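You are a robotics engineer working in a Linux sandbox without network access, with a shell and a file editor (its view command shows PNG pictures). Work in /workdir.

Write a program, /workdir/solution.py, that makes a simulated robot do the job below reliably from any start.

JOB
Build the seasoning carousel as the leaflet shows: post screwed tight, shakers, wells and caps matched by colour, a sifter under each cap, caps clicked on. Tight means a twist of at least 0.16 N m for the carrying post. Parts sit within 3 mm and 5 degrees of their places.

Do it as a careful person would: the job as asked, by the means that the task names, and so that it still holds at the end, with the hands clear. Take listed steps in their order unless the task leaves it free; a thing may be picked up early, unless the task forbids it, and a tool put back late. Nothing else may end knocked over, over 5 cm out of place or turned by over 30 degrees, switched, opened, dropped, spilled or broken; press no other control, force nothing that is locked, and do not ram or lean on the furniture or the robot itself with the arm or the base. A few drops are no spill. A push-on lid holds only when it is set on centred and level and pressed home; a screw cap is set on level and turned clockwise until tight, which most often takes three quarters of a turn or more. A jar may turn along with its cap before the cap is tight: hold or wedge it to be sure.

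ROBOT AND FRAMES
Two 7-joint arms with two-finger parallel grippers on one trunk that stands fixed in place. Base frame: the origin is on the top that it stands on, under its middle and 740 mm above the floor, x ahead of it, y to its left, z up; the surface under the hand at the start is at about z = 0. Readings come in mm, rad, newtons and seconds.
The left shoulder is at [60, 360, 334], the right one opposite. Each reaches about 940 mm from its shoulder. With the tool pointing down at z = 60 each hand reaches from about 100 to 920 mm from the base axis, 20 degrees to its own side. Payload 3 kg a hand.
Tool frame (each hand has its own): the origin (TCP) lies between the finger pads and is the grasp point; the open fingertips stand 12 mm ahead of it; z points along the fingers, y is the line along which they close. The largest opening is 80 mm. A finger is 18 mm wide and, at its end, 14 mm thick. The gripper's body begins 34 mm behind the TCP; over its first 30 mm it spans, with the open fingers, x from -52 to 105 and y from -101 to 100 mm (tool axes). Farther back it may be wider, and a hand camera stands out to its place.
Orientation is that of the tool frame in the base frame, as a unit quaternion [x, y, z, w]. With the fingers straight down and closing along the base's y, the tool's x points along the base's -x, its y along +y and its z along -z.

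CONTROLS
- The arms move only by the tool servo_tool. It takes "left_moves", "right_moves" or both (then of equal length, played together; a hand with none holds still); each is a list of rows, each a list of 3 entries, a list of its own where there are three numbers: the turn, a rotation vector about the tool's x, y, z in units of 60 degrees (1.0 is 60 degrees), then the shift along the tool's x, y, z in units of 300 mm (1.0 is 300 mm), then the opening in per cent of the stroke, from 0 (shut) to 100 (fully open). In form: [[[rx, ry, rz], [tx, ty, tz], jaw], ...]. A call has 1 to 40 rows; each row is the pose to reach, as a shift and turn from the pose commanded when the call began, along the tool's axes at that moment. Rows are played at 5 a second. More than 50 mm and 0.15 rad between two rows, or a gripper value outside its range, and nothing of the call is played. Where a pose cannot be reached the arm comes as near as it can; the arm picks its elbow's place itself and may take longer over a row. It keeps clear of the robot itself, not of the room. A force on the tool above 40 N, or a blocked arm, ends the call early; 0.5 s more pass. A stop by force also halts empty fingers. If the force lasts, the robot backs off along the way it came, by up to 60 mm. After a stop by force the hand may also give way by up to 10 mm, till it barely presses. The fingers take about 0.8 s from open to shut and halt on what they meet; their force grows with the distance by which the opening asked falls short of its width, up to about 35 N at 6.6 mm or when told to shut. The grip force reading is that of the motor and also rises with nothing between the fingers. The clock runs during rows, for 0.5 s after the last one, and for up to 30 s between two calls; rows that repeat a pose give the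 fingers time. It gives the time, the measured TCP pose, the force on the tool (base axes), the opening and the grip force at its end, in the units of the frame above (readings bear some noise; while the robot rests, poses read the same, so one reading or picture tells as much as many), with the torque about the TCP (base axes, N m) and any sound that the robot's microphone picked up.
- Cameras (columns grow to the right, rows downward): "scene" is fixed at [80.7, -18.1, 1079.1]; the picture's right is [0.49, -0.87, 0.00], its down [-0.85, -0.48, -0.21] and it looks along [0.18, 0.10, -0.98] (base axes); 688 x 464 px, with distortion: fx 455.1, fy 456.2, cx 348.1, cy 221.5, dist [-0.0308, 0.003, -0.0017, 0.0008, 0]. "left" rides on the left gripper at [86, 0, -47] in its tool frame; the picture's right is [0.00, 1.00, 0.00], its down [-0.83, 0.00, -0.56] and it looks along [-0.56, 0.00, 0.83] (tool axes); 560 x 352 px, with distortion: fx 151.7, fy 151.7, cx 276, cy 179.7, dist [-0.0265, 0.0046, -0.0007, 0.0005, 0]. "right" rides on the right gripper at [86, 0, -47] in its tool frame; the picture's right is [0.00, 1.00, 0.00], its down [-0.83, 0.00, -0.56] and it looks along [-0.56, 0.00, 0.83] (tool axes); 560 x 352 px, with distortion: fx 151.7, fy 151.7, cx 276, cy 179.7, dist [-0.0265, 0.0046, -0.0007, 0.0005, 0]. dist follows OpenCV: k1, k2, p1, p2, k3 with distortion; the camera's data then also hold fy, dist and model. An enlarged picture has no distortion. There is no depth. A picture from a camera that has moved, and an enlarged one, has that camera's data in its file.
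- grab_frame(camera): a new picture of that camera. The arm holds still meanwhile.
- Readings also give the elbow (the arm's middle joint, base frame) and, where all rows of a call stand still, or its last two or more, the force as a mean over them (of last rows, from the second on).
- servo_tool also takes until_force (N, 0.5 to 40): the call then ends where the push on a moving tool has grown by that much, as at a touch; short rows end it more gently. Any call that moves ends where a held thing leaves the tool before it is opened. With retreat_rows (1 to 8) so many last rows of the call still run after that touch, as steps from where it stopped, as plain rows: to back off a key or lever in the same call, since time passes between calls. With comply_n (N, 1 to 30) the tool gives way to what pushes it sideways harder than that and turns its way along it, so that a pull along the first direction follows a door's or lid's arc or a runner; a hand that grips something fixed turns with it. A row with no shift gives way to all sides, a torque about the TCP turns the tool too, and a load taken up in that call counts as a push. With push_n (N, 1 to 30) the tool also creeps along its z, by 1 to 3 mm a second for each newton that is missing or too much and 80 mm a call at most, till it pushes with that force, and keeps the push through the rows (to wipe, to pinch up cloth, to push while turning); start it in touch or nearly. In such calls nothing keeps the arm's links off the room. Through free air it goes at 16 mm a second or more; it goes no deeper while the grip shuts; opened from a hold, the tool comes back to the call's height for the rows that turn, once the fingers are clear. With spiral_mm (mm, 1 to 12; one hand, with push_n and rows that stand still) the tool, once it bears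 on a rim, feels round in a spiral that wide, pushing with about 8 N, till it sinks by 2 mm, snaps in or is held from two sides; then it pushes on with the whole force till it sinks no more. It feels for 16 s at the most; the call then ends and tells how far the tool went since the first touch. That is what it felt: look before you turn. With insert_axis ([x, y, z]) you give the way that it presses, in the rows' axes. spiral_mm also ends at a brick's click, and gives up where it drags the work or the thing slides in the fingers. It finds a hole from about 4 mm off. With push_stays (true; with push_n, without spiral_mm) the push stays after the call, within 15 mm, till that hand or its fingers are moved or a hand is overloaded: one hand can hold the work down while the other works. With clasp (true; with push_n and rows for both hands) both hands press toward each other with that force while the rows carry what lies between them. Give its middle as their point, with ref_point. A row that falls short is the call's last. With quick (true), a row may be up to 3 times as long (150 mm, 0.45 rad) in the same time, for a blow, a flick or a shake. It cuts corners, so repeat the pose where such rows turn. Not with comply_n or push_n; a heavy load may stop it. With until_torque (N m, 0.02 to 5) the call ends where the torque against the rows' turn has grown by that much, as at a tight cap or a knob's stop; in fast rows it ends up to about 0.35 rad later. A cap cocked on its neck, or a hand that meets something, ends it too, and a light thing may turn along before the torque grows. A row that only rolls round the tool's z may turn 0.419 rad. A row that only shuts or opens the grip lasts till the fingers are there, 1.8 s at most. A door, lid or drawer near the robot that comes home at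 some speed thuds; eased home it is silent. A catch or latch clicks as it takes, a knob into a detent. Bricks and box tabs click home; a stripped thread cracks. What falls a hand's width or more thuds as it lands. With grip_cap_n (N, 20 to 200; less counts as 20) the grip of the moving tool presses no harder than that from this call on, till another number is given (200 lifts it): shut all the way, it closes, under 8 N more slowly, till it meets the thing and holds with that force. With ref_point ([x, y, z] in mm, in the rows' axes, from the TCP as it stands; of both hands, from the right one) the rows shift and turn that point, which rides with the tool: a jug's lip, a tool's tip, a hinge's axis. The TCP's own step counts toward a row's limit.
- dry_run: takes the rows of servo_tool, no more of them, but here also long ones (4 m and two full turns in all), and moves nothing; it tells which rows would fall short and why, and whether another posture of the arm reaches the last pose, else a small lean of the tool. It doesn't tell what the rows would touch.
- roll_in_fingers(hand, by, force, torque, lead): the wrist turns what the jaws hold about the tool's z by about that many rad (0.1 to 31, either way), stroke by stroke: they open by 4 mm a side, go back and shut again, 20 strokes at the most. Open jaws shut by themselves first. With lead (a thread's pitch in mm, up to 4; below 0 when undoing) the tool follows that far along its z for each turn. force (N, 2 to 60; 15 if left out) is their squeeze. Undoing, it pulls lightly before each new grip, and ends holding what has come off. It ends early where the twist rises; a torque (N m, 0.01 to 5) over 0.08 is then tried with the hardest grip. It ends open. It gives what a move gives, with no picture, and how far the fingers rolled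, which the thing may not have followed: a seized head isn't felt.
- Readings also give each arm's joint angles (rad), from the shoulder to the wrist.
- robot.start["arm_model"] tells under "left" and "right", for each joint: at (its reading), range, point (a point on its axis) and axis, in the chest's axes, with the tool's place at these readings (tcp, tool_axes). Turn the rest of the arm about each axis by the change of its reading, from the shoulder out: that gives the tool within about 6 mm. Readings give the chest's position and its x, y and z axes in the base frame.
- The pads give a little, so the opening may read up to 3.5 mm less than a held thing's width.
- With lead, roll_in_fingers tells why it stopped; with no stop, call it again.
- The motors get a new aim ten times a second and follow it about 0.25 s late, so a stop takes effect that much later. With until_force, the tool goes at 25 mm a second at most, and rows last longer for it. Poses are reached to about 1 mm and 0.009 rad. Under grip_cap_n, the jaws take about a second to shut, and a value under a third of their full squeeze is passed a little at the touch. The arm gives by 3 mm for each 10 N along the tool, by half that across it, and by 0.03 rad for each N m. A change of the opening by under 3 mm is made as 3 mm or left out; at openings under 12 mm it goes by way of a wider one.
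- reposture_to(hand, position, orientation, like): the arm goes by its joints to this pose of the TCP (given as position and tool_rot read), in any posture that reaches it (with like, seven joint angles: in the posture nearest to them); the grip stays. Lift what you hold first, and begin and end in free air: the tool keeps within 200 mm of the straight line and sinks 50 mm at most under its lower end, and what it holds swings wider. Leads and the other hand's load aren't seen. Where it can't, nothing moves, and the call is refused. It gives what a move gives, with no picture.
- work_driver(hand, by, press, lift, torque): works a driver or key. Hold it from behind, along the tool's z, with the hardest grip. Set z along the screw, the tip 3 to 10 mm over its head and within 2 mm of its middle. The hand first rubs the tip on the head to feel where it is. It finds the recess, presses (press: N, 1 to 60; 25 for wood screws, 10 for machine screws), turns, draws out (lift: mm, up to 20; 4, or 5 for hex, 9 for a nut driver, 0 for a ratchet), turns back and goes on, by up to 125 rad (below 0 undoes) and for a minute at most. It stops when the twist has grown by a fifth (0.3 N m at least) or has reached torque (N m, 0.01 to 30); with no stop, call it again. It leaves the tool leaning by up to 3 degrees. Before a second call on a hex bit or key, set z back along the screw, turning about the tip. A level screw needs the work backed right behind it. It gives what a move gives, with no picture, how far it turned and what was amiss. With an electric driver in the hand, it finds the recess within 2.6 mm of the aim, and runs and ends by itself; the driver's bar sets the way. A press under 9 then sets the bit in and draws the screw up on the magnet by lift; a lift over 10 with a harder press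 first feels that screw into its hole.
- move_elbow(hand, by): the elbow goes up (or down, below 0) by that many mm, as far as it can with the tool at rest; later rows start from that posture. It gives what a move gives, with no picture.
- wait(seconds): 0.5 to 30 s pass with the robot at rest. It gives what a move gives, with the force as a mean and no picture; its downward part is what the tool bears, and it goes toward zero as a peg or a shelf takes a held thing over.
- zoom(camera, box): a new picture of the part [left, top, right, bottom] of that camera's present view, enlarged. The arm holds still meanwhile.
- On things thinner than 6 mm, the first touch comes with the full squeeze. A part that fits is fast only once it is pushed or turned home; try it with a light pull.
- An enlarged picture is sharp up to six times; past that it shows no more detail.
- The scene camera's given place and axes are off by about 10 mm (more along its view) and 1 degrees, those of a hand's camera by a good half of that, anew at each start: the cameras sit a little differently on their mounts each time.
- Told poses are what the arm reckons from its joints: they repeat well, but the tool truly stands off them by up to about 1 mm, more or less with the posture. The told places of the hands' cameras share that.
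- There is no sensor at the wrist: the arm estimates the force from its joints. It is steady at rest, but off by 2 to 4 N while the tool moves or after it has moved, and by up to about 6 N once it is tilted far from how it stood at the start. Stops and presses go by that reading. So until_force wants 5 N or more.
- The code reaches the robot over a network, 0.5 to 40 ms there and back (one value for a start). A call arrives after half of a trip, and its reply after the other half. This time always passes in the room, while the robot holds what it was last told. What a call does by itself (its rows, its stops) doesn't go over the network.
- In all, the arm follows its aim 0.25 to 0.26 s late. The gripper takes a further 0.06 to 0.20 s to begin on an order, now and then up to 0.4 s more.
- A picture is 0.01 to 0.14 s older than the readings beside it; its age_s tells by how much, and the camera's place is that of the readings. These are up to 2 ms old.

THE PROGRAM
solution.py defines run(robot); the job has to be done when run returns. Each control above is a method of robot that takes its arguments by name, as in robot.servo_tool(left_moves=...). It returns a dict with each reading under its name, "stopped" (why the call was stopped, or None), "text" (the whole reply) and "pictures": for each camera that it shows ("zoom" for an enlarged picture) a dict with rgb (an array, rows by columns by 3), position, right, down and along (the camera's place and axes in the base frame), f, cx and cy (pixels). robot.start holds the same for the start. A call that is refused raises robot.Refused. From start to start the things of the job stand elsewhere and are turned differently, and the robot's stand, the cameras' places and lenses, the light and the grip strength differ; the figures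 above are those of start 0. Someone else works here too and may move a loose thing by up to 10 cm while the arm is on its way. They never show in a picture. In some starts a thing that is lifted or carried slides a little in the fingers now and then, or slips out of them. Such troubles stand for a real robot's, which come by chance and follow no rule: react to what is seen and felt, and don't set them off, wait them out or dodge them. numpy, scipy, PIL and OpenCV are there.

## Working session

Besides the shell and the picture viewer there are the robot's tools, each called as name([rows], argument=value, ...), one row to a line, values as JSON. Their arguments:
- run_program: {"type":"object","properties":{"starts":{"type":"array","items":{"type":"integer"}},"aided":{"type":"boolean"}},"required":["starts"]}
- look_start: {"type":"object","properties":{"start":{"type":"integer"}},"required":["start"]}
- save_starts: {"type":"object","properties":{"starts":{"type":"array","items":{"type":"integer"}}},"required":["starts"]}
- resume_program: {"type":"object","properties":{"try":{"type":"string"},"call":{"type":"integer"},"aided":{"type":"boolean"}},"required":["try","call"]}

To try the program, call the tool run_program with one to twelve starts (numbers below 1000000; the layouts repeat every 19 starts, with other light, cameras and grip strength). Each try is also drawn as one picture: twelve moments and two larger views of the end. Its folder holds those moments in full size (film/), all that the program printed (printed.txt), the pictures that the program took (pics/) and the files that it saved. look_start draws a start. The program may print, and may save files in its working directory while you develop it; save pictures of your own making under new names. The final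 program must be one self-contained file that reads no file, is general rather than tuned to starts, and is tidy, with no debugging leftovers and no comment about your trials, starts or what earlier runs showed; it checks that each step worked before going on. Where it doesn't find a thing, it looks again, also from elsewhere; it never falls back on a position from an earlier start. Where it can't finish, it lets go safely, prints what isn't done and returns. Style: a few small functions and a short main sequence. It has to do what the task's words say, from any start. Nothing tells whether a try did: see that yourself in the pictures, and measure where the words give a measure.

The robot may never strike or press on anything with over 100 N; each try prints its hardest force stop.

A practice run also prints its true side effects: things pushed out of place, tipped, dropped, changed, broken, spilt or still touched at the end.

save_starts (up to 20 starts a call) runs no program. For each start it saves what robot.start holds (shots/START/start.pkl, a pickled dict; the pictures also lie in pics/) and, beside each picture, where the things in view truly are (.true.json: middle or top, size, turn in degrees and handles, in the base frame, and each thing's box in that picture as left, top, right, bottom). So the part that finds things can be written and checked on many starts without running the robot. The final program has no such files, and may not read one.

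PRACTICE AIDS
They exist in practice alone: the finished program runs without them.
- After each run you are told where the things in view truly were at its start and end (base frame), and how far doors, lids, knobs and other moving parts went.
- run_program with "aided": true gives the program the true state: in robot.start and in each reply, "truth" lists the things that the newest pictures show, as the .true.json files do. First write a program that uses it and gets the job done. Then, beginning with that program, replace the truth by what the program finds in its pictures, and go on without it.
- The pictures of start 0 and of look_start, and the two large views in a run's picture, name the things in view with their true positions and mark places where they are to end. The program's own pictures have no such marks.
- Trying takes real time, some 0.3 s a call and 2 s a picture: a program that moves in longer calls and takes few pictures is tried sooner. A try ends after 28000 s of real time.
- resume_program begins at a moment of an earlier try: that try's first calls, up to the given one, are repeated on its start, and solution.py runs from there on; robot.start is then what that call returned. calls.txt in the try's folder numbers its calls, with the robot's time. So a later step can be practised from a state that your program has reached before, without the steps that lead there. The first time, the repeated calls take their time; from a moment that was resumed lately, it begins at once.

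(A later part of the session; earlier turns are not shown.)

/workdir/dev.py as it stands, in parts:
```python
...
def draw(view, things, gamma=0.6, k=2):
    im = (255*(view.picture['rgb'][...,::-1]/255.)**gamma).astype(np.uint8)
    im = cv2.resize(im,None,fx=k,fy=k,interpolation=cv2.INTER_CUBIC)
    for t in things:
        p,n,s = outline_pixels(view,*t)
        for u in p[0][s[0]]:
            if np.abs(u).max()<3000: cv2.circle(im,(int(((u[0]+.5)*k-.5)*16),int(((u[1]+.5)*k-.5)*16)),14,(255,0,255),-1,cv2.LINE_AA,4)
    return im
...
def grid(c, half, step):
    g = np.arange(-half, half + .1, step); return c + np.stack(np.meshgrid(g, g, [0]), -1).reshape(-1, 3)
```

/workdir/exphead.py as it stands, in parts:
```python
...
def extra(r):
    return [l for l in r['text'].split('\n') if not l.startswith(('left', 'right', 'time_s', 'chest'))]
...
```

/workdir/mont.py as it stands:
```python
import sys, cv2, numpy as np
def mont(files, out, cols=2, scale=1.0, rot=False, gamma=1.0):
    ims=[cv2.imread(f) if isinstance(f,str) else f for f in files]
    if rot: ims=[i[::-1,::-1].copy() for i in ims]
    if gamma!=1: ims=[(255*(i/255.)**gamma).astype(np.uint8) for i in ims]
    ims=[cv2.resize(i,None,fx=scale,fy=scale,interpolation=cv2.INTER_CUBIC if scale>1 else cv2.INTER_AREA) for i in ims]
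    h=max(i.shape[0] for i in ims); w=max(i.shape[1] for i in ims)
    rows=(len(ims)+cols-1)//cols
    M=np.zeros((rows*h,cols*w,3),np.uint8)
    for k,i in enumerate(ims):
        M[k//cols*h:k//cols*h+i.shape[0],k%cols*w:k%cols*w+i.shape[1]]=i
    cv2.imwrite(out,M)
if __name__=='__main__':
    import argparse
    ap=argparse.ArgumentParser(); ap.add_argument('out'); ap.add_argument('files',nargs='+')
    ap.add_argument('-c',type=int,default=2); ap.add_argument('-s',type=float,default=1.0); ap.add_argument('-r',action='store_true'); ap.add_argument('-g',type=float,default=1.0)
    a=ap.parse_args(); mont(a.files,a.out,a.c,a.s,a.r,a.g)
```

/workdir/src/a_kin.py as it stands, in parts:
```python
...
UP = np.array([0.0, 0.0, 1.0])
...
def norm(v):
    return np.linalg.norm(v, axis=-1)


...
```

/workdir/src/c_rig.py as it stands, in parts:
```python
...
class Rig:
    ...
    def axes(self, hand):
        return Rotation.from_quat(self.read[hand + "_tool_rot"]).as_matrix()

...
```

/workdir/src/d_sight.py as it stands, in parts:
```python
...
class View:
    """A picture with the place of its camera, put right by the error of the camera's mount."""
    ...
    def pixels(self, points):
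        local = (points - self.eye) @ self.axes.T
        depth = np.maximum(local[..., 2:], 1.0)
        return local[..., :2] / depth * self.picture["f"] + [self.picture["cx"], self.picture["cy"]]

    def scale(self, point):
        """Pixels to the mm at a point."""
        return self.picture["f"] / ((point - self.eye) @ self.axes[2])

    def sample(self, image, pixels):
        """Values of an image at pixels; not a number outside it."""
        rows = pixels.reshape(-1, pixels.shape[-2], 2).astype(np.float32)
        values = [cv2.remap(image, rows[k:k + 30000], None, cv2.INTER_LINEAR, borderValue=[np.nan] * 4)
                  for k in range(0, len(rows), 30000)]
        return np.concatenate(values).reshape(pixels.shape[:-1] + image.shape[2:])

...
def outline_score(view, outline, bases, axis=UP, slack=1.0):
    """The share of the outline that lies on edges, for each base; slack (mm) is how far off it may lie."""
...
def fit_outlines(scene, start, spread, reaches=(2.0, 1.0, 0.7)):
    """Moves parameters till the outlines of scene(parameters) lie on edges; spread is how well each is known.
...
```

View /workdir/tmp/a.png

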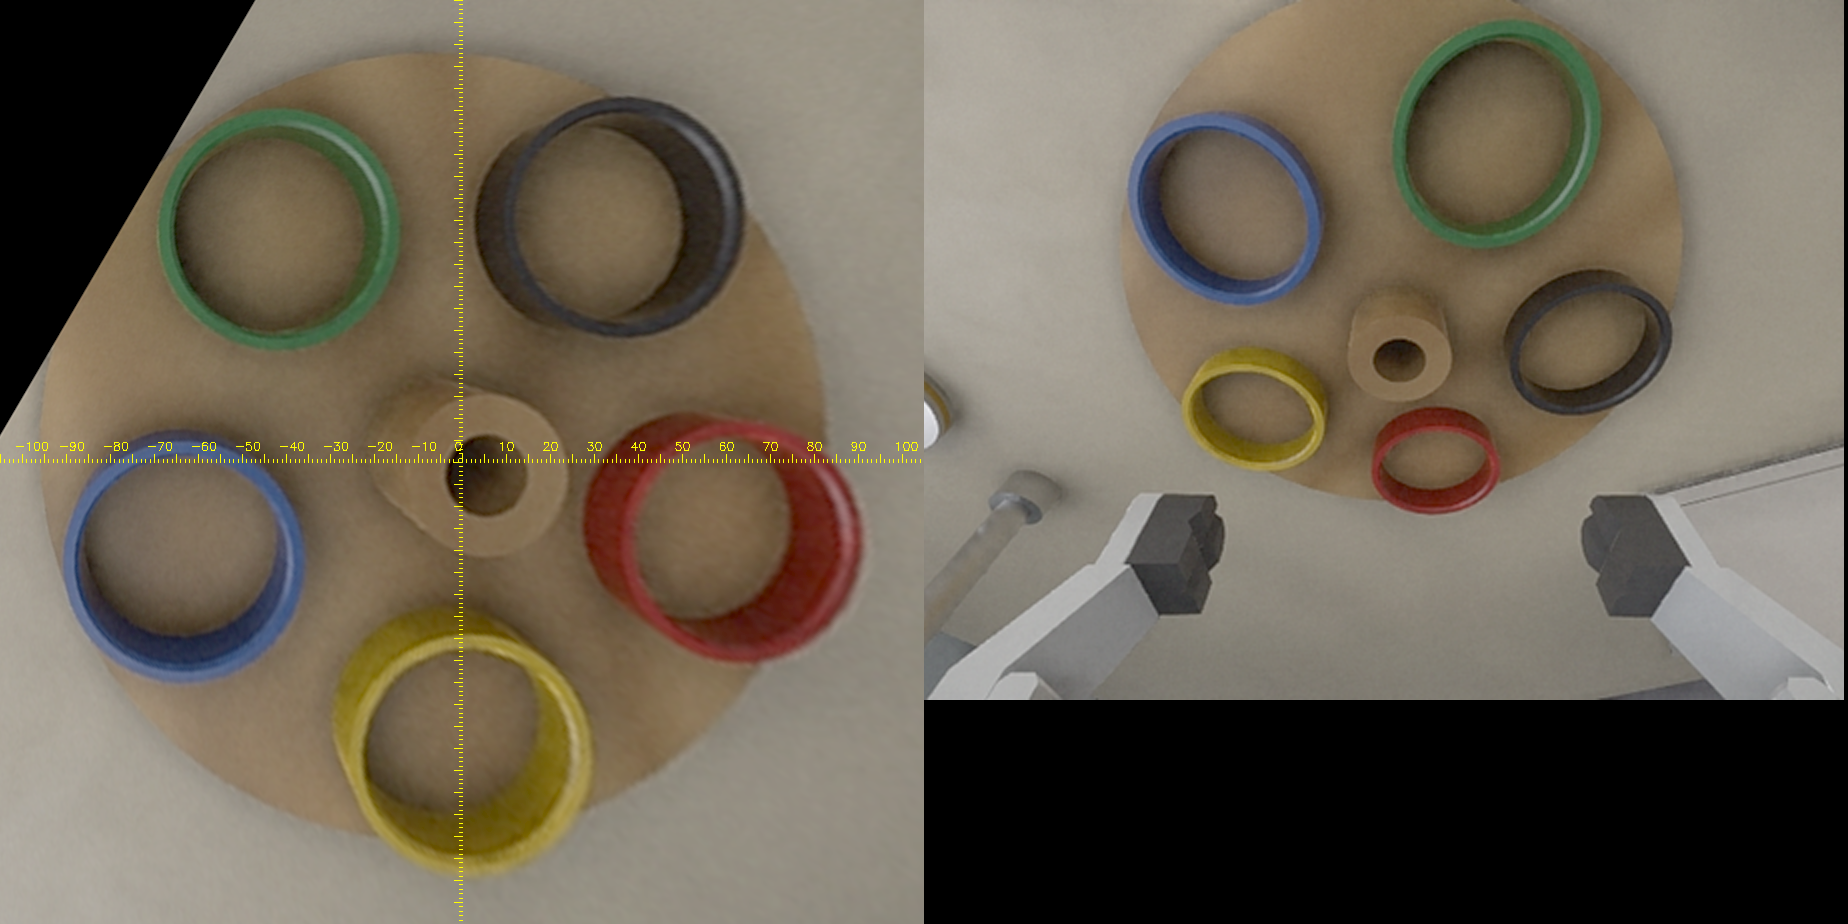

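```bash
cd /workdir && cat > tmp/t.py <<'E'
exec(open('dev.py').read())
H=pickle.load(open('tmp/H.pkl','rb'))
ims=[]
def fit(name,shape,p0,n=8,extra=None,show=1):
    L=H[name][:: max(1,len(H[name])//n)][:n]; k=len(p0); xy=[]
    for v,c,w in L:
        G=grid(c,4,.5); xy+=[*G[outline_score(v,shape(p0),G,slack=.5).argmax()][:2]]
    def scene(p):
        out=[]
        for i,(v,c,w) in enumerate(L):
            b=np.r_[p[k+2*i:k+2*i+2],0]; out.append((v,shape(p[:k]),b,UP))
            if extra: out+=extra(v,b,w,p,i)
        return out
    p,q=fit_outlines(scene,np.r_[p0,xy,np.zeros(len(L))],np.r_[np.full(k,1.),np.full(2*len(L),1.),np.full(len(L),.05)],(2,1.5,1,.7,.5))
    print(name,p[:k],'%.2f'%q,'offs',np.array([p[k+2*i:k+2*i+2]-c[:2] for i,(v,c,w) in enumerate(L)]).round(1).tolist())
    for v,c,w in L[:show]:
        im=draw(v,[t[1:] for t in scene(p) if t[0] is v]); ims.append(im[:,210:910] if name!='turntable' else im[:,200:900])
    return p
def wells(v,b,w,p,i):
    a0=np.radians(w['yaw'])+p[-6+i]+A0
    o=Outline([(p[4],p[1],0,88),(p[4],p[6],0,180),(p[5],p[6],0,88),(p[5],p[1],100,180)],[])
    return [(v,o,b+p[7]*np.array([np.cos(a),np.sin(a),0]),UP) for a in a0+np.arange(5)*2*np.pi/5]
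A0=np.radians(-20)
p=fit('turntable',lambda p:Outline([(p[0],p[1],90,180),(p[2],30,0,180),(p[3],30,0,180)],[]),[92,8,17,8.6,27,24,22,66],6,wells,1)
print(np.degrees(p[-6:]))
fit('shaker cap',lambda p:Outline([(p[0],p[1],92,180),(p[2],0,0,88)],[(p[2],2,21)]),[24.5,22.5,24.5])
fit('sifter',lambda p:Outline([(p[0],p[1],92,180),(p[0],p[2],0,88)],[]),[20.5,14.5,8])
fit('thrust bearing',lambda p:Outline([(p[0],p[1],0,180),(p[2],p[1],0,180),(p[0],p[3],0,80),(p[0],p[4],0,80)],[]),[26,9,8.8,3,6])
fit('carrying post',lambda p:Outline([(p[0],p[1],0,180),(16,p[2],0,130),(16,p[3],0,88),(p[4],p[5],0,80)],[(16,87,103),(p[6],18,70),(p[4],1,13)]),[13,108,105,86,12,14,7])
fit('shaker',lambda p:Outline([(p[0],p[1],0,80),(p[0],p[2],0,80),(p[3],p[4],92,180),(p[5],p[6],0,180),(p[7],p[8],0,80)],[(p[0],18,44)]),[23.2,17,45,21,51,17,56,23,56],10,show=1)
mont(ims,'tmp/a.png',3,.85)
E
python tmp/t.py
```

```text
turntable [91.04  8.42 17.05  8.48 27.49 23.83 19.64 66.99] 0.50 offs [[-0.4, -0.3], [-0.4, 0.2], [-0.7, -1.2], [-0.3, 0.1], [0.3, -0.2], [0.0, -0.6]]
[1.47 2.04 1.81 1.54 1.21 2.15]Traceback (most recent call last):
  File "/workdir/tmp/t.py", line 26, in <module>
    fit('shaker cap',lambda p:Outline([(p[0],p[1],92,180),(p[2],0,0,88)],[(p[2],2,21)]),[24.5,22.5,24.5])
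    ~~~^^^^^^^^^^^^^^^^^^^^^^^^^^^^^^^^^^^^^^^^^^^^^^^^^^^^^^^^^^^^^^^^^^^^^^^^^^^^^^^^^^^^^^^^^^^^^^^^^^
  File "/workdir/tmp/t.py", line 14, in fit
    p,q=fit_outlines(scene,np.r_[p0,xy,np.zeros(len(L))],np.r_[np.full(k,1.),np.full(2*len(L),1.),np.full(len(L),.05)],(2,1.5,1,.7,.5))
        ~~~~~~~~~~~~^^^^^^^^^^^^^^^^^^^^^^^^^^^^^^^^^^^^^^^^^^^^^^^^^^^^^^^^^^^^^^^^^^^^^^^^^^^^^^^^^^^^^^^^^^^^^^^^^^^^^^^^^^^^^^^^^^^
  File "/workdir/src/d_sight.py", line 130, in fit_outlines
    slope = np.stack([(misses(values + 0.01 * step) - miss) / 0.01 for step in np.diag(spread)], 1)
                       ~~~~~~^^^^^^^^^^^^^^^^^^^^^^
  File "/workdir/src/d_sight.py", line 119, in misses
    return np.concatenate([((pixels - edge) * normals).sum(1) / scale
                             ~~~~~~~^~~~~~
ValueError: operands could not be broadcast together with shapes (167,2) (166,2) 
```

View /workdir/tmp/a.png

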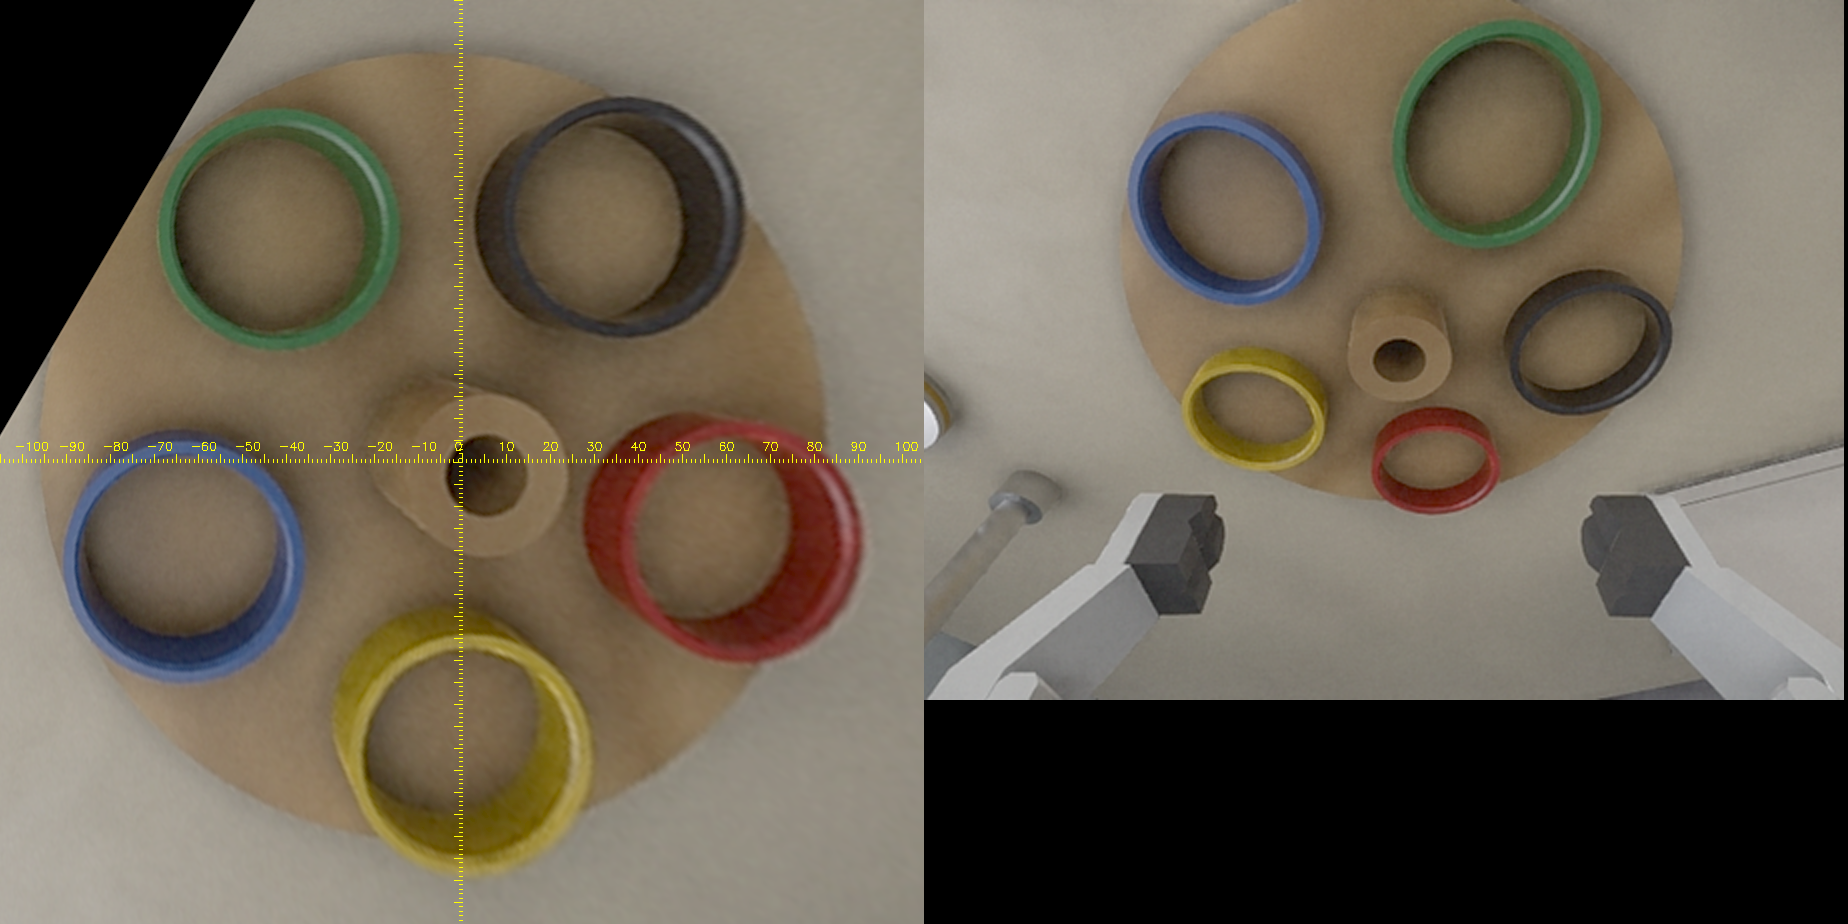

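```bash
cd /workdir && sed -i "s|^H=pickle.load|exec(open('src/d_sight.py').read().replace('int(np.clip(2 * np.pi * radius / spacing, 16, 120))','72'))\nH=pickle.load|" tmp/t.py && sed -i 's/A0=np.radians(-20)/A0=np.radians(-18)/; s/\[92,8,17,8.6,27,24,22,66\]/[91,8,17,8.5,27.3,24,20,67]/' tmp/t.py && python tmp/t.py
```

```text
turntable [90.55  8.31 17.06  8.47 27.52 23.88 19.49 67.05] 0.54 offs [[-0.3, -0.2], [-0.5, 0.2], [-0.7, -1.2], [-0.3, -0.0], [0.2, -0.1], [-0.0, -0.7]]
[-0.52  0.01 -0.19 -0.47 -0.79  0.13]
shaker cap [24.64 22.22 24.48] 0.73 offs [[1.8, 0.9], [-0.9, 0.6], [-1.2, 0.1], [-1.3, 0.7], [0.3, -0.4], [-0.7, -0.9], [-1.5, -0.4], [-0.7, 0.8]]
sifter [20.46 14.32  7.96] 0.92 offs [[0.5, 0.6], [0.8, -0.5], [0.5, 1.2], [-1.7, 1.6], [-1.0, 0.4], [-1.0, 1.3], [-0.4, 0.6], [-0.6, -0.2]]
thrust bearing [26.5   8.29  8.78  4.3   7.22] 0.63 offs [[0.0, -0.1], [-0.4, -0.1], [1.2, -1.0], [-0.2, -1.0], [-0.5, 0.0], [-0.9, -0.5]]
carrying post [ 13.03 107.75 104.2   87.47  12.13  13.57   6.9 ] 0.50 offs [[-0.8, -0.1], [-0.5, -0.7], [0.5, -0.6], [-0.3, -0.4], [-0.4, 0.1], [-0.1, -0.8]]
shaker [23.19 17.39 45.28 21.58 51.33 17.01 55.55 23.09 55.55] 0.67 offs [[1.1, -0.5], [1.6, 0.5], [0.8, 0.9], [0.0, 0.6], [-1.6, 1.4], [-1.0, 1.4], [-0.1, 1.4], [0.6, 0.5], [-0.4, 0.0], [-1.2, -0.2]]
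```

View /workdir/tmp/a.png

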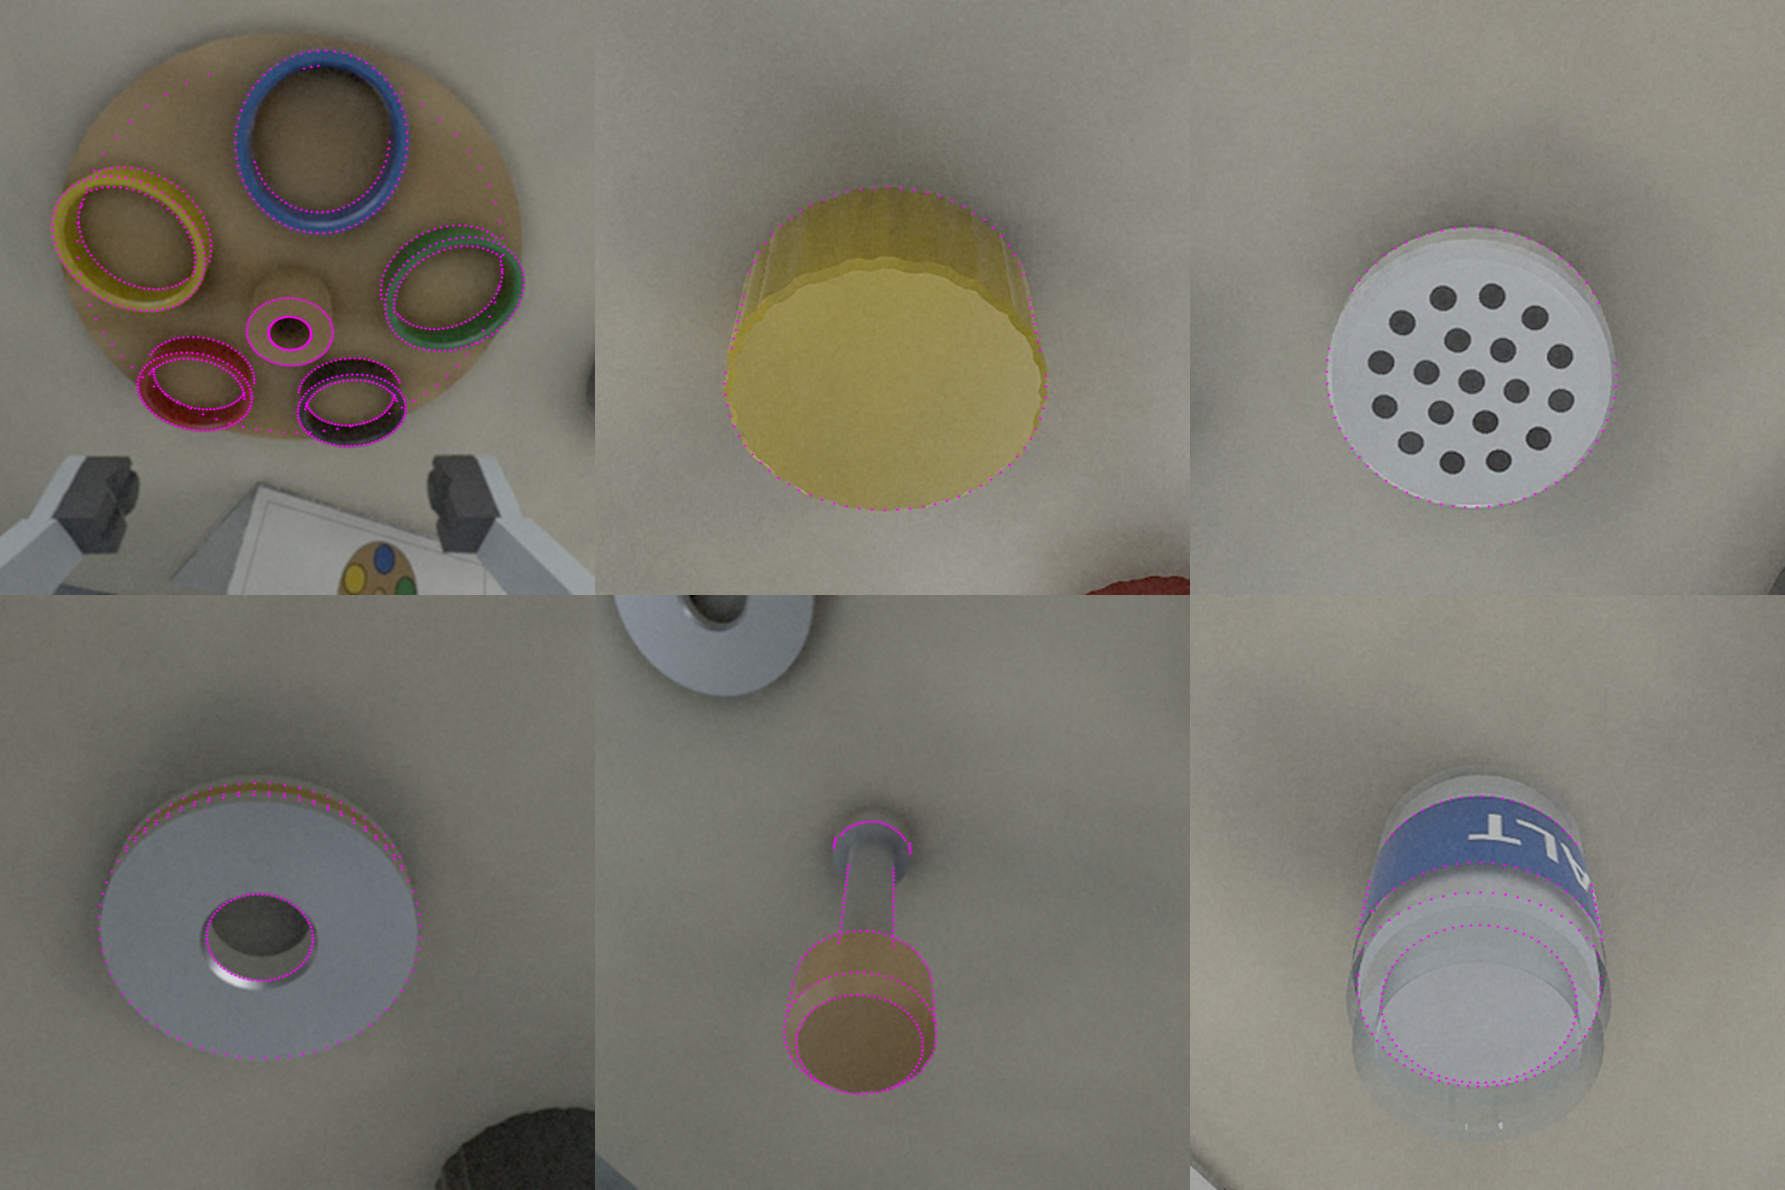

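```bash
cd /workdir && cat > src/e_parts.py <<'E'


# ---------------------------------------------------------------- the parts

# solids are (radius, bottom, top); the fingers take a part by a width, with their tips at a height;
# its colour shows on the paint ring (radius, height).
Kind = namedtuple("Kind", "name count solids width tips paint outline")

FOOT = Kind("foot", 1, [(70, 0, 16), (8, 0, 68)], None, None, None, Outline(
    [(70, 0, *NEAR), (70, 12, 0, 135), (67, 16, *ROUND), (8, 54.5, 0, 135), (3.6, 67.5, *FAR)], [(8, 18, 54)]))
BEARING = Kind("bearing", 1, [(26, 0, 9)], 52, 1.5, None, Outline(
    [(26, 9, *ROUND), (8.7, 8, *ROUND), (26, 3, 0, 70), (26, 6, 0, 70)], []))
TURNTABLE = Kind("turntable", 1, [(98, 0, 20), (17, 0, 30)], 34, 13, None, Outline(
    [(98, 8, *FAR), (98, 0, *NEAR), (17, 30, *ROUND), (8.5, 30, *ROUND)], []))
WELL = Kind("well", 5, [], None, None, (26, 20), Outline(
    [(27.5, 8, *NEAR), (27.5, 19.6, *FAR), (24, 19.3, *NEAR), (24, 8, 100, 180)], []))
POST = Kind("post", 1, [(12, 0, 82), (16, 82, 108)], 32, 86, None, Outline(
    [(13, 108, *ROUND), (16, 104.5, 0, 130), (16, 87, *NEAR), (12, 14, 0, 80)], [(16, 88, 104), (7, 18, 66), (12, 1, 13)]))
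SHAKER = Kind("shaker", 5, [(23, 0, 68)], 46, 35, (23.2, 31), Outline(
    [(23.2, 17.3, 0, 82), (23.2, 45.3, 0, 82), (21.5, 51.3, *FAR), (17, 55.6, *ROUND), (23, 55.6, *ROUND)], [(23.2, 18, 45)]))
SIFTER = Kind("sifter", 5, [(20.5, 0, 15)], 41, 8, None, Outline([(20.5, 14.3, *FAR), (20.5, 8, *NEAR)], []))
CAP = Kind("cap", 5, [(25, 0, 23)], 50, 7, (16, 23), Outline([(24.6, 22.3, *FAR), (24.6, 0, *NEAR)], [(24.7, 1, 22)]))
LOOSE_KINDS = (BEARING, TURNTABLE, POST, SHAKER, SIFTER, CAP)
WELL_CIRCLE = 67.0
E
cat > tmp/t.py <<'E'
exec(open('dev.py').read())
cal=pickle.load(open('tmp/cal.pkl','rb'))
def kname(n): return {'thrust bearing':'bearing','carrying post':'post','shaker cap':'cap'}.get(n,'shaker' if n.endswith('shaker') else n)
def multi(views,outline,bases,slack):
    tot=np.zeros(len(bases)); w=np.zeros(len(bases))+.3
    for v in views:
        px=v.pixels(bases+20*UP); m=25*v.scale(bases.mean(0))
        ins=((px>m)&(px<np.array([560,350])-m)).all(1)
        if ins.any():
            tot[ins]+=outline_score(v,outline,bases[ins],slack=slack); w[ins]+=1
    return tot/w
for s in (0,1,3,6,9,13):
    log,truth=pickle.load(open(f'runs/009_start{s}/log.pkl','rb'))
    views=[View(l['pic'],cal[s,l['hand']][:6]) for l in log if l['tag']=='survey']
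    fy=cal[s,'left'][7]
    T=[(kname(t['name']),np.array([*t['centre'][:2],0])) for t in truth]+[('foot',np.array([300,fy,0]))]
    xs,ys=np.arange(70,600,5.),np.arange(fy-600,fy+600,5.)
    G=np.stack(np.meshgrid(xs,ys,[0],indexing='ij'),-1).reshape(-1,3)
    t0=time.time()
    for kind in (FOOT,)+LOOSE_KINDS:
        sc=multi(views,kind.outline,G,2.5).reshape(len(xs),-1)
        pk=np.flatnonzero(sc==ndimage.maximum_filter(sc,5)); pk=pk[np.argsort(-sc.ravel()[pk])][:kind.count+12]
        out=[]
        for k in pk:
            g=grid(G[k],4,1); f=multi(views,kind.outline,g,1); b=g[f.argmax()]
            n,c=min(T,key=lambda t:norm(t[1]-b)); d=norm(c-b)
            out.append((f.max(),sc.ravel()[k],('*' if n==kind.name and d<4 else n[:4]+'%d'%d if d<60 else '?')))
        out.sort(reverse=True)
        print(s,kind.name,' '.join('%s %.2f/%.2f'%(o[2],o[0],o[1]) for o in out[:kind.count+3]))
    print('%.1fs'%(time.time()-t0))
E
python tmp/t.py
```

```text
0 foot * 0.75/0.75 ? 0.21/0.23 ? 0.18/0.19 turn42 0.15/0.17
0 bearing * 0.82/0.78 ? 0.62/0.58 ? 0.59/0.55 ? 0.57/0.55
0 turntable * 0.76/0.74 foot31 0.08/0.13 foot32 0.07/0.12 foot29 0.05/0.08
0 post * 0.50/0.47 bear2 0.16/0.17 shak5 0.14/0.18 shak4 0.13/0.15
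0 shaker * 0.70/0.68 * 0.63/0.62 * 0.62/0.62 * 0.61/0.61 * 0.57/0.55 bear4 0.28/0.30 cap16 0.26/0.30 sift7 0.21/0.23
0 sifter * 0.78/0.78 ? 0.78/0.76 * 0.78/0.77 * 0.76/0.74 ? 0.72/0.71 * 0.72/0.67 ? 0.70/0.70 ? 0.70/0.68
0 cap * 0.87/0.87 * 0.87/0.85 ? 0.86/0.84 * 0.84/0.83 ? 0.83/0.83 ? 0.82/0.79 ? 0.78/0.75 ? 0.75/0.75
12.6s
1 foot * 0.76/0.73 ? 0.23/0.24 ? 0.19/0.21 turn45 0.18/0.19
1 bearing * 0.84/0.83 ? 0.65/0.62 ? 0.65/0.62 ? 0.62/0.62
1 turntable * 0.76/0.72 foot28 0.13/0.15 foot30 0.11/0.15 foot34 0.10/0.13
1 post * 0.54/0.50 shak20 0.25/0.26 bear2 0.17/0.16 sift14 0.16/0.15
1 shaker * 0.65/0.53 * 0.64/0.64 * 0.63/0.63 * 0.58/0.56 * 0.54/0.53 bear3 0.26/0.30 cap12 0.24/0.25 cap20 0.24/0.24
1 sifter * 0.83/0.77 * 0.80/0.75 * 0.80/0.73 ? 0.80/0.76 * 0.80/0.80 * 0.79/0.79 ? 0.78/0.75 ? 0.77/0.71
1 cap * 0.88/0.88 * 0.88/0.86 ? 0.86/0.83 * 0.84/0.82 ? 0.84/0.82 ? 0.83/0.82 ? 0.79/0.77 ? 0.78/0.72
12.6s
3 foot * 0.74/0.74 ? 0.22/0.23 ? 0.17/0.21 turn39 0.16/0.18
3 bearing * 0.82/0.75 ? 0.61/0.56 ? 0.59/0.57 ? 0.55/0.52
3 turntable * 0.69/0.68 foot29 0.10/0.13 foot29 0.07/0.11 foot26 0.07/0.10
3 post * 0.34/0.32 bear2 0.18/0.22 sift13 0.14/0.15 turn54 0.13/0.16
3 shaker * 0.62/0.62 * 0.60/0.63 * 0.57/0.58 * 0.48/0.46 * 0.44/0.47 cap10 0.25/0.26 ? 0.24/0.23 ? 0.22/0.23
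3 sifter * 0.80/0.74 * 0.80/0.75 ? 0.77/0.75 * 0.77/0.70 * 0.77/0.77 * 0.76/0.73 cap4 0.74/0.73 ? 0.73/0.73
3 cap * 0.88/0.85 * 0.87/0.84 ? 0.83/0.79 * 0.82/0.82 ? 0.80/0.78 ? 0.74/0.73 ? 0.73/0.70 ? 0.73/0.72
12.5s
6 foot * 0.76/0.74 ? 0.24/0.24 ? 0.23/0.23 turn52 0.18/0.19
6 bearing * 0.84/0.80 ? 0.65/0.61 ? 0.62/0.60 ? 0.61/0.58
6 turntable * 0.74/0.73 foot27 0.11/0.13 foot29 0.11/0.12 foot27 0.09/0.13
6 post * 0.23/0.20 bear0 0.21/0.21 sift14 0.17/0.16 cap51 0.16/0.16
6 shaker * 0.66/0.65 * 0.64/0.62 * 0.64/0.60 * 0.62/0.61 shak4 0.51/0.48 sift6 0.28/0.29 ? 0.26/0.27 ? 0.25/0.27
6 sifter * 0.81/0.78 * 0.80/0.78 ? 0.80/0.77 * 0.78/0.70 * 0.78/0.78 ? 0.76/0.71 * 0.76/0.75 ? 0.76/0.71
6 cap * 0.87/0.86 * 0.87/0.85 * 0.87/0.87 ? 0.82/0.83 ? 0.82/0.81 ? 0.82/0.79 ? 0.79/0.75 ? 0.75/0.70
12.7s
9 foot * 0.73/0.72 ? 0.23/0.23 ? 0.18/0.22 ? 0.14/0.15
9 bearing * 0.83/0.82 ? 0.60/0.59 ? 0.58/0.57 cap2 0.56/0.49
9 turntable * 0.69/0.69 foot28 0.16/0.20 foot29 0.11/0.14 ? 0.08/0.11
9 post * 0.48/0.46 shak4 0.16/0.17 shak36 0.14/0.15 bear4 0.13/0.13
9 shaker * 0.67/0.67 * 0.66/0.69 * 0.65/0.65 * 0.58/0.58 * 0.49/0.49 ? 0.26/0.25 cap9 0.25/0.28 ? 0.20/0.21
9 sifter * 0.80/0.76 * 0.80/0.74 ? 0.80/0.77 ? 0.79/0.73 ? 0.79/0.78 * 0.79/0.75 ? 0.73/0.73 ? 0.70/0.67
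9 cap * 0.88/0.87 * 0.87/0.83 * 0.86/0.82 * 0.84/0.80 * 0.82/0.78 ? 0.82/0.79 ? 0.75/0.73 ? 0.74/0.72
12.9s
13 foot * 0.74/0.72 ? 0.26/0.26 ? 0.24/0.22 turn50 0.19/0.19
13 bearing * 0.85/0.80 ? 0.68/0.64 ? 0.66/0.63 ? 0.64/0.62
13 turntable * 0.78/0.77 foot27 0.16/0.18 foot30 0.13/0.14 foot32 0.11/0.13
13 post * 0.53/0.52 shak8 0.19/0.20 bear2 0.19/0.18 ? 0.16/0.15
13 shaker * 0.64/0.61 * 0.62/0.62 * 0.57/0.58 * 0.55/0.55 * 0.54/0.53 ? 0.29/0.29 bear4 0.28/0.30 cap16 0.27/0.28
13 sifter * 0.81/0.80 ? 0.81/0.73 ? 0.80/0.76 * 0.78/0.71 ? 0.78/0.74 * 0.78/0.73 * 0.77/0.71 ? 0.77/0.73
13 cap * 0.88/0.88 * 0.88/0.88 ? 0.84/0.81 ? 0.83/0.81 * 0.83/0.82 ? 0.83/0.81 ? 0.81/0.76 ? 0.79/0.74
12.4s
```

```bash
cd /workdir && sed -i "s/else '?')))/else '?%d,%d'%(b[0],b[1]-fy))))/; s/for s in (0,1,3,6,9,13):/for s in (0,9):/; s/(FOOT,)+LOOSE_KINDS/(BEARING,SIFTER,CAP)/" tmp/t.py && python tmp/t.py
```

```text
0 bearing * 0.82/0.78 ?337,-165 0.62/0.58 ?316,-238 0.59/0.55 ?442,-234 0.57/0.55
0 sifter * 0.78/0.78 ?316,-240 0.78/0.76 * 0.78/0.77 * 0.76/0.74 ?339,-165 0.72/0.71 * 0.72/0.67 ?381,-285 0.70/0.70 ?443,-236 0.70/0.68
0 cap * 0.87/0.87 * 0.87/0.85 ?159,-283 0.86/0.84 * 0.84/0.83 ?316,-240 0.83/0.83 ?218,-404 0.82/0.79 ?337,-165 0.78/0.75 ?379,-286 0.75/0.75
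3.4s
9 bearing * 0.83/0.82 ?404,-184 0.60/0.59 ?362,-250 0.58/0.57 cap2 0.56/0.49
9 sifter * 0.80/0.76 * 0.80/0.74 ?166,28 0.80/0.77 ?358,-248 0.79/0.73 ?201,189 0.79/0.78 * 0.79/0.75 ?406,-184 0.73/0.73 ?404,-313 0.70/0.67
9 cap * 0.88/0.87 * 0.87/0.83 * 0.86/0.82 * 0.84/0.80 * 0.82/0.78 ?357,-248 0.82/0.79 ?404,-186 0.75/0.73 ?402,-315 0.74/0.72
2.8s
```

```bash
cd /workdir && cat > tmp/t.py <<'E'
exec(open('dev.py').read())
cal=pickle.load(open('tmp/cal.pkl','rb'))
im=np.full((800,800,3),255,np.uint8)
def plot(t,shape):
    r,g,b=t; x=(r-g); y=((r+g)/2-b); c=np.exp(t)-12; c=(c/c.max()*220)[::-1]
    u=(int(350+x*250),int(450-y*250))
    cv2.drawMarker(im,u,tuple(map(int,c)),shape,9,2)
for k in np.arange(-2,2.1,.5):
    cv2.line(im,(int(350+k*250),0),(int(350+k*250),800),(200,200,200) if k else (0,0,0)); cv2.line(im,(0,int(450-k*250)),(800,int(450-k*250)),(200,200,200) if k else (0,0,0))
a=np.linspace(0,2*np.pi,36,endpoint=False); ring=np.c_[np.cos(a),np.sin(a),0*a]
for s in (0,1,3,6,9,13):
    log,truth=pickle.load(open(f'runs/009_start{s}/log.pkl','rb'))
    for l in log:
        if l['tag'] not in('survey','hover'): continue
        v=View(l['pic'],cal[s,l['hand']][:6])
        def tone(P,shape):
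            t=v.sample(v.tones,v.pixels(P)[None])[0]
            if len(P)>3 and np.isfinite(t).all() and ((P-v.eye)@v.axes[1]/((P-v.eye)@v.axes[2])).max()<.38: plot(np.median(t,0),shape)
        for t in truth:
            c=np.array([*t['centre'][:2],0.])
            if l['tag']=='hover' and l['what']['centre']!=t['centre']: continue
            if t['name']=='shaker cap': tone(c+16*ring+23*UP,cv2.MARKER_SQUARE)
            if t['name'].endswith('shaker'):
                P=c+23.2*ring+31*UP; e=v.eye-P; ok=(e*ring).sum(1)/norm(e)>.2
                if ok.sum()>3: tone(P[ok],cv2.MARKER_TRIANGLE_UP)
            if t['name']=='turntable':
                for k in range(5):
                    an=np.radians(t['yaw']-18+72*k); tone(c+67*np.array([np.cos(an),np.sin(an),0])+26*ring+20*UP,cv2.MARKER_CROSS)
                tone(c+30*ring+8*UP,cv2.MARKER_TILTED_CROSS)
cv2.imwrite('tmp/a.png',im)
E
python tmp/t.py
```

```text
(no output)
```

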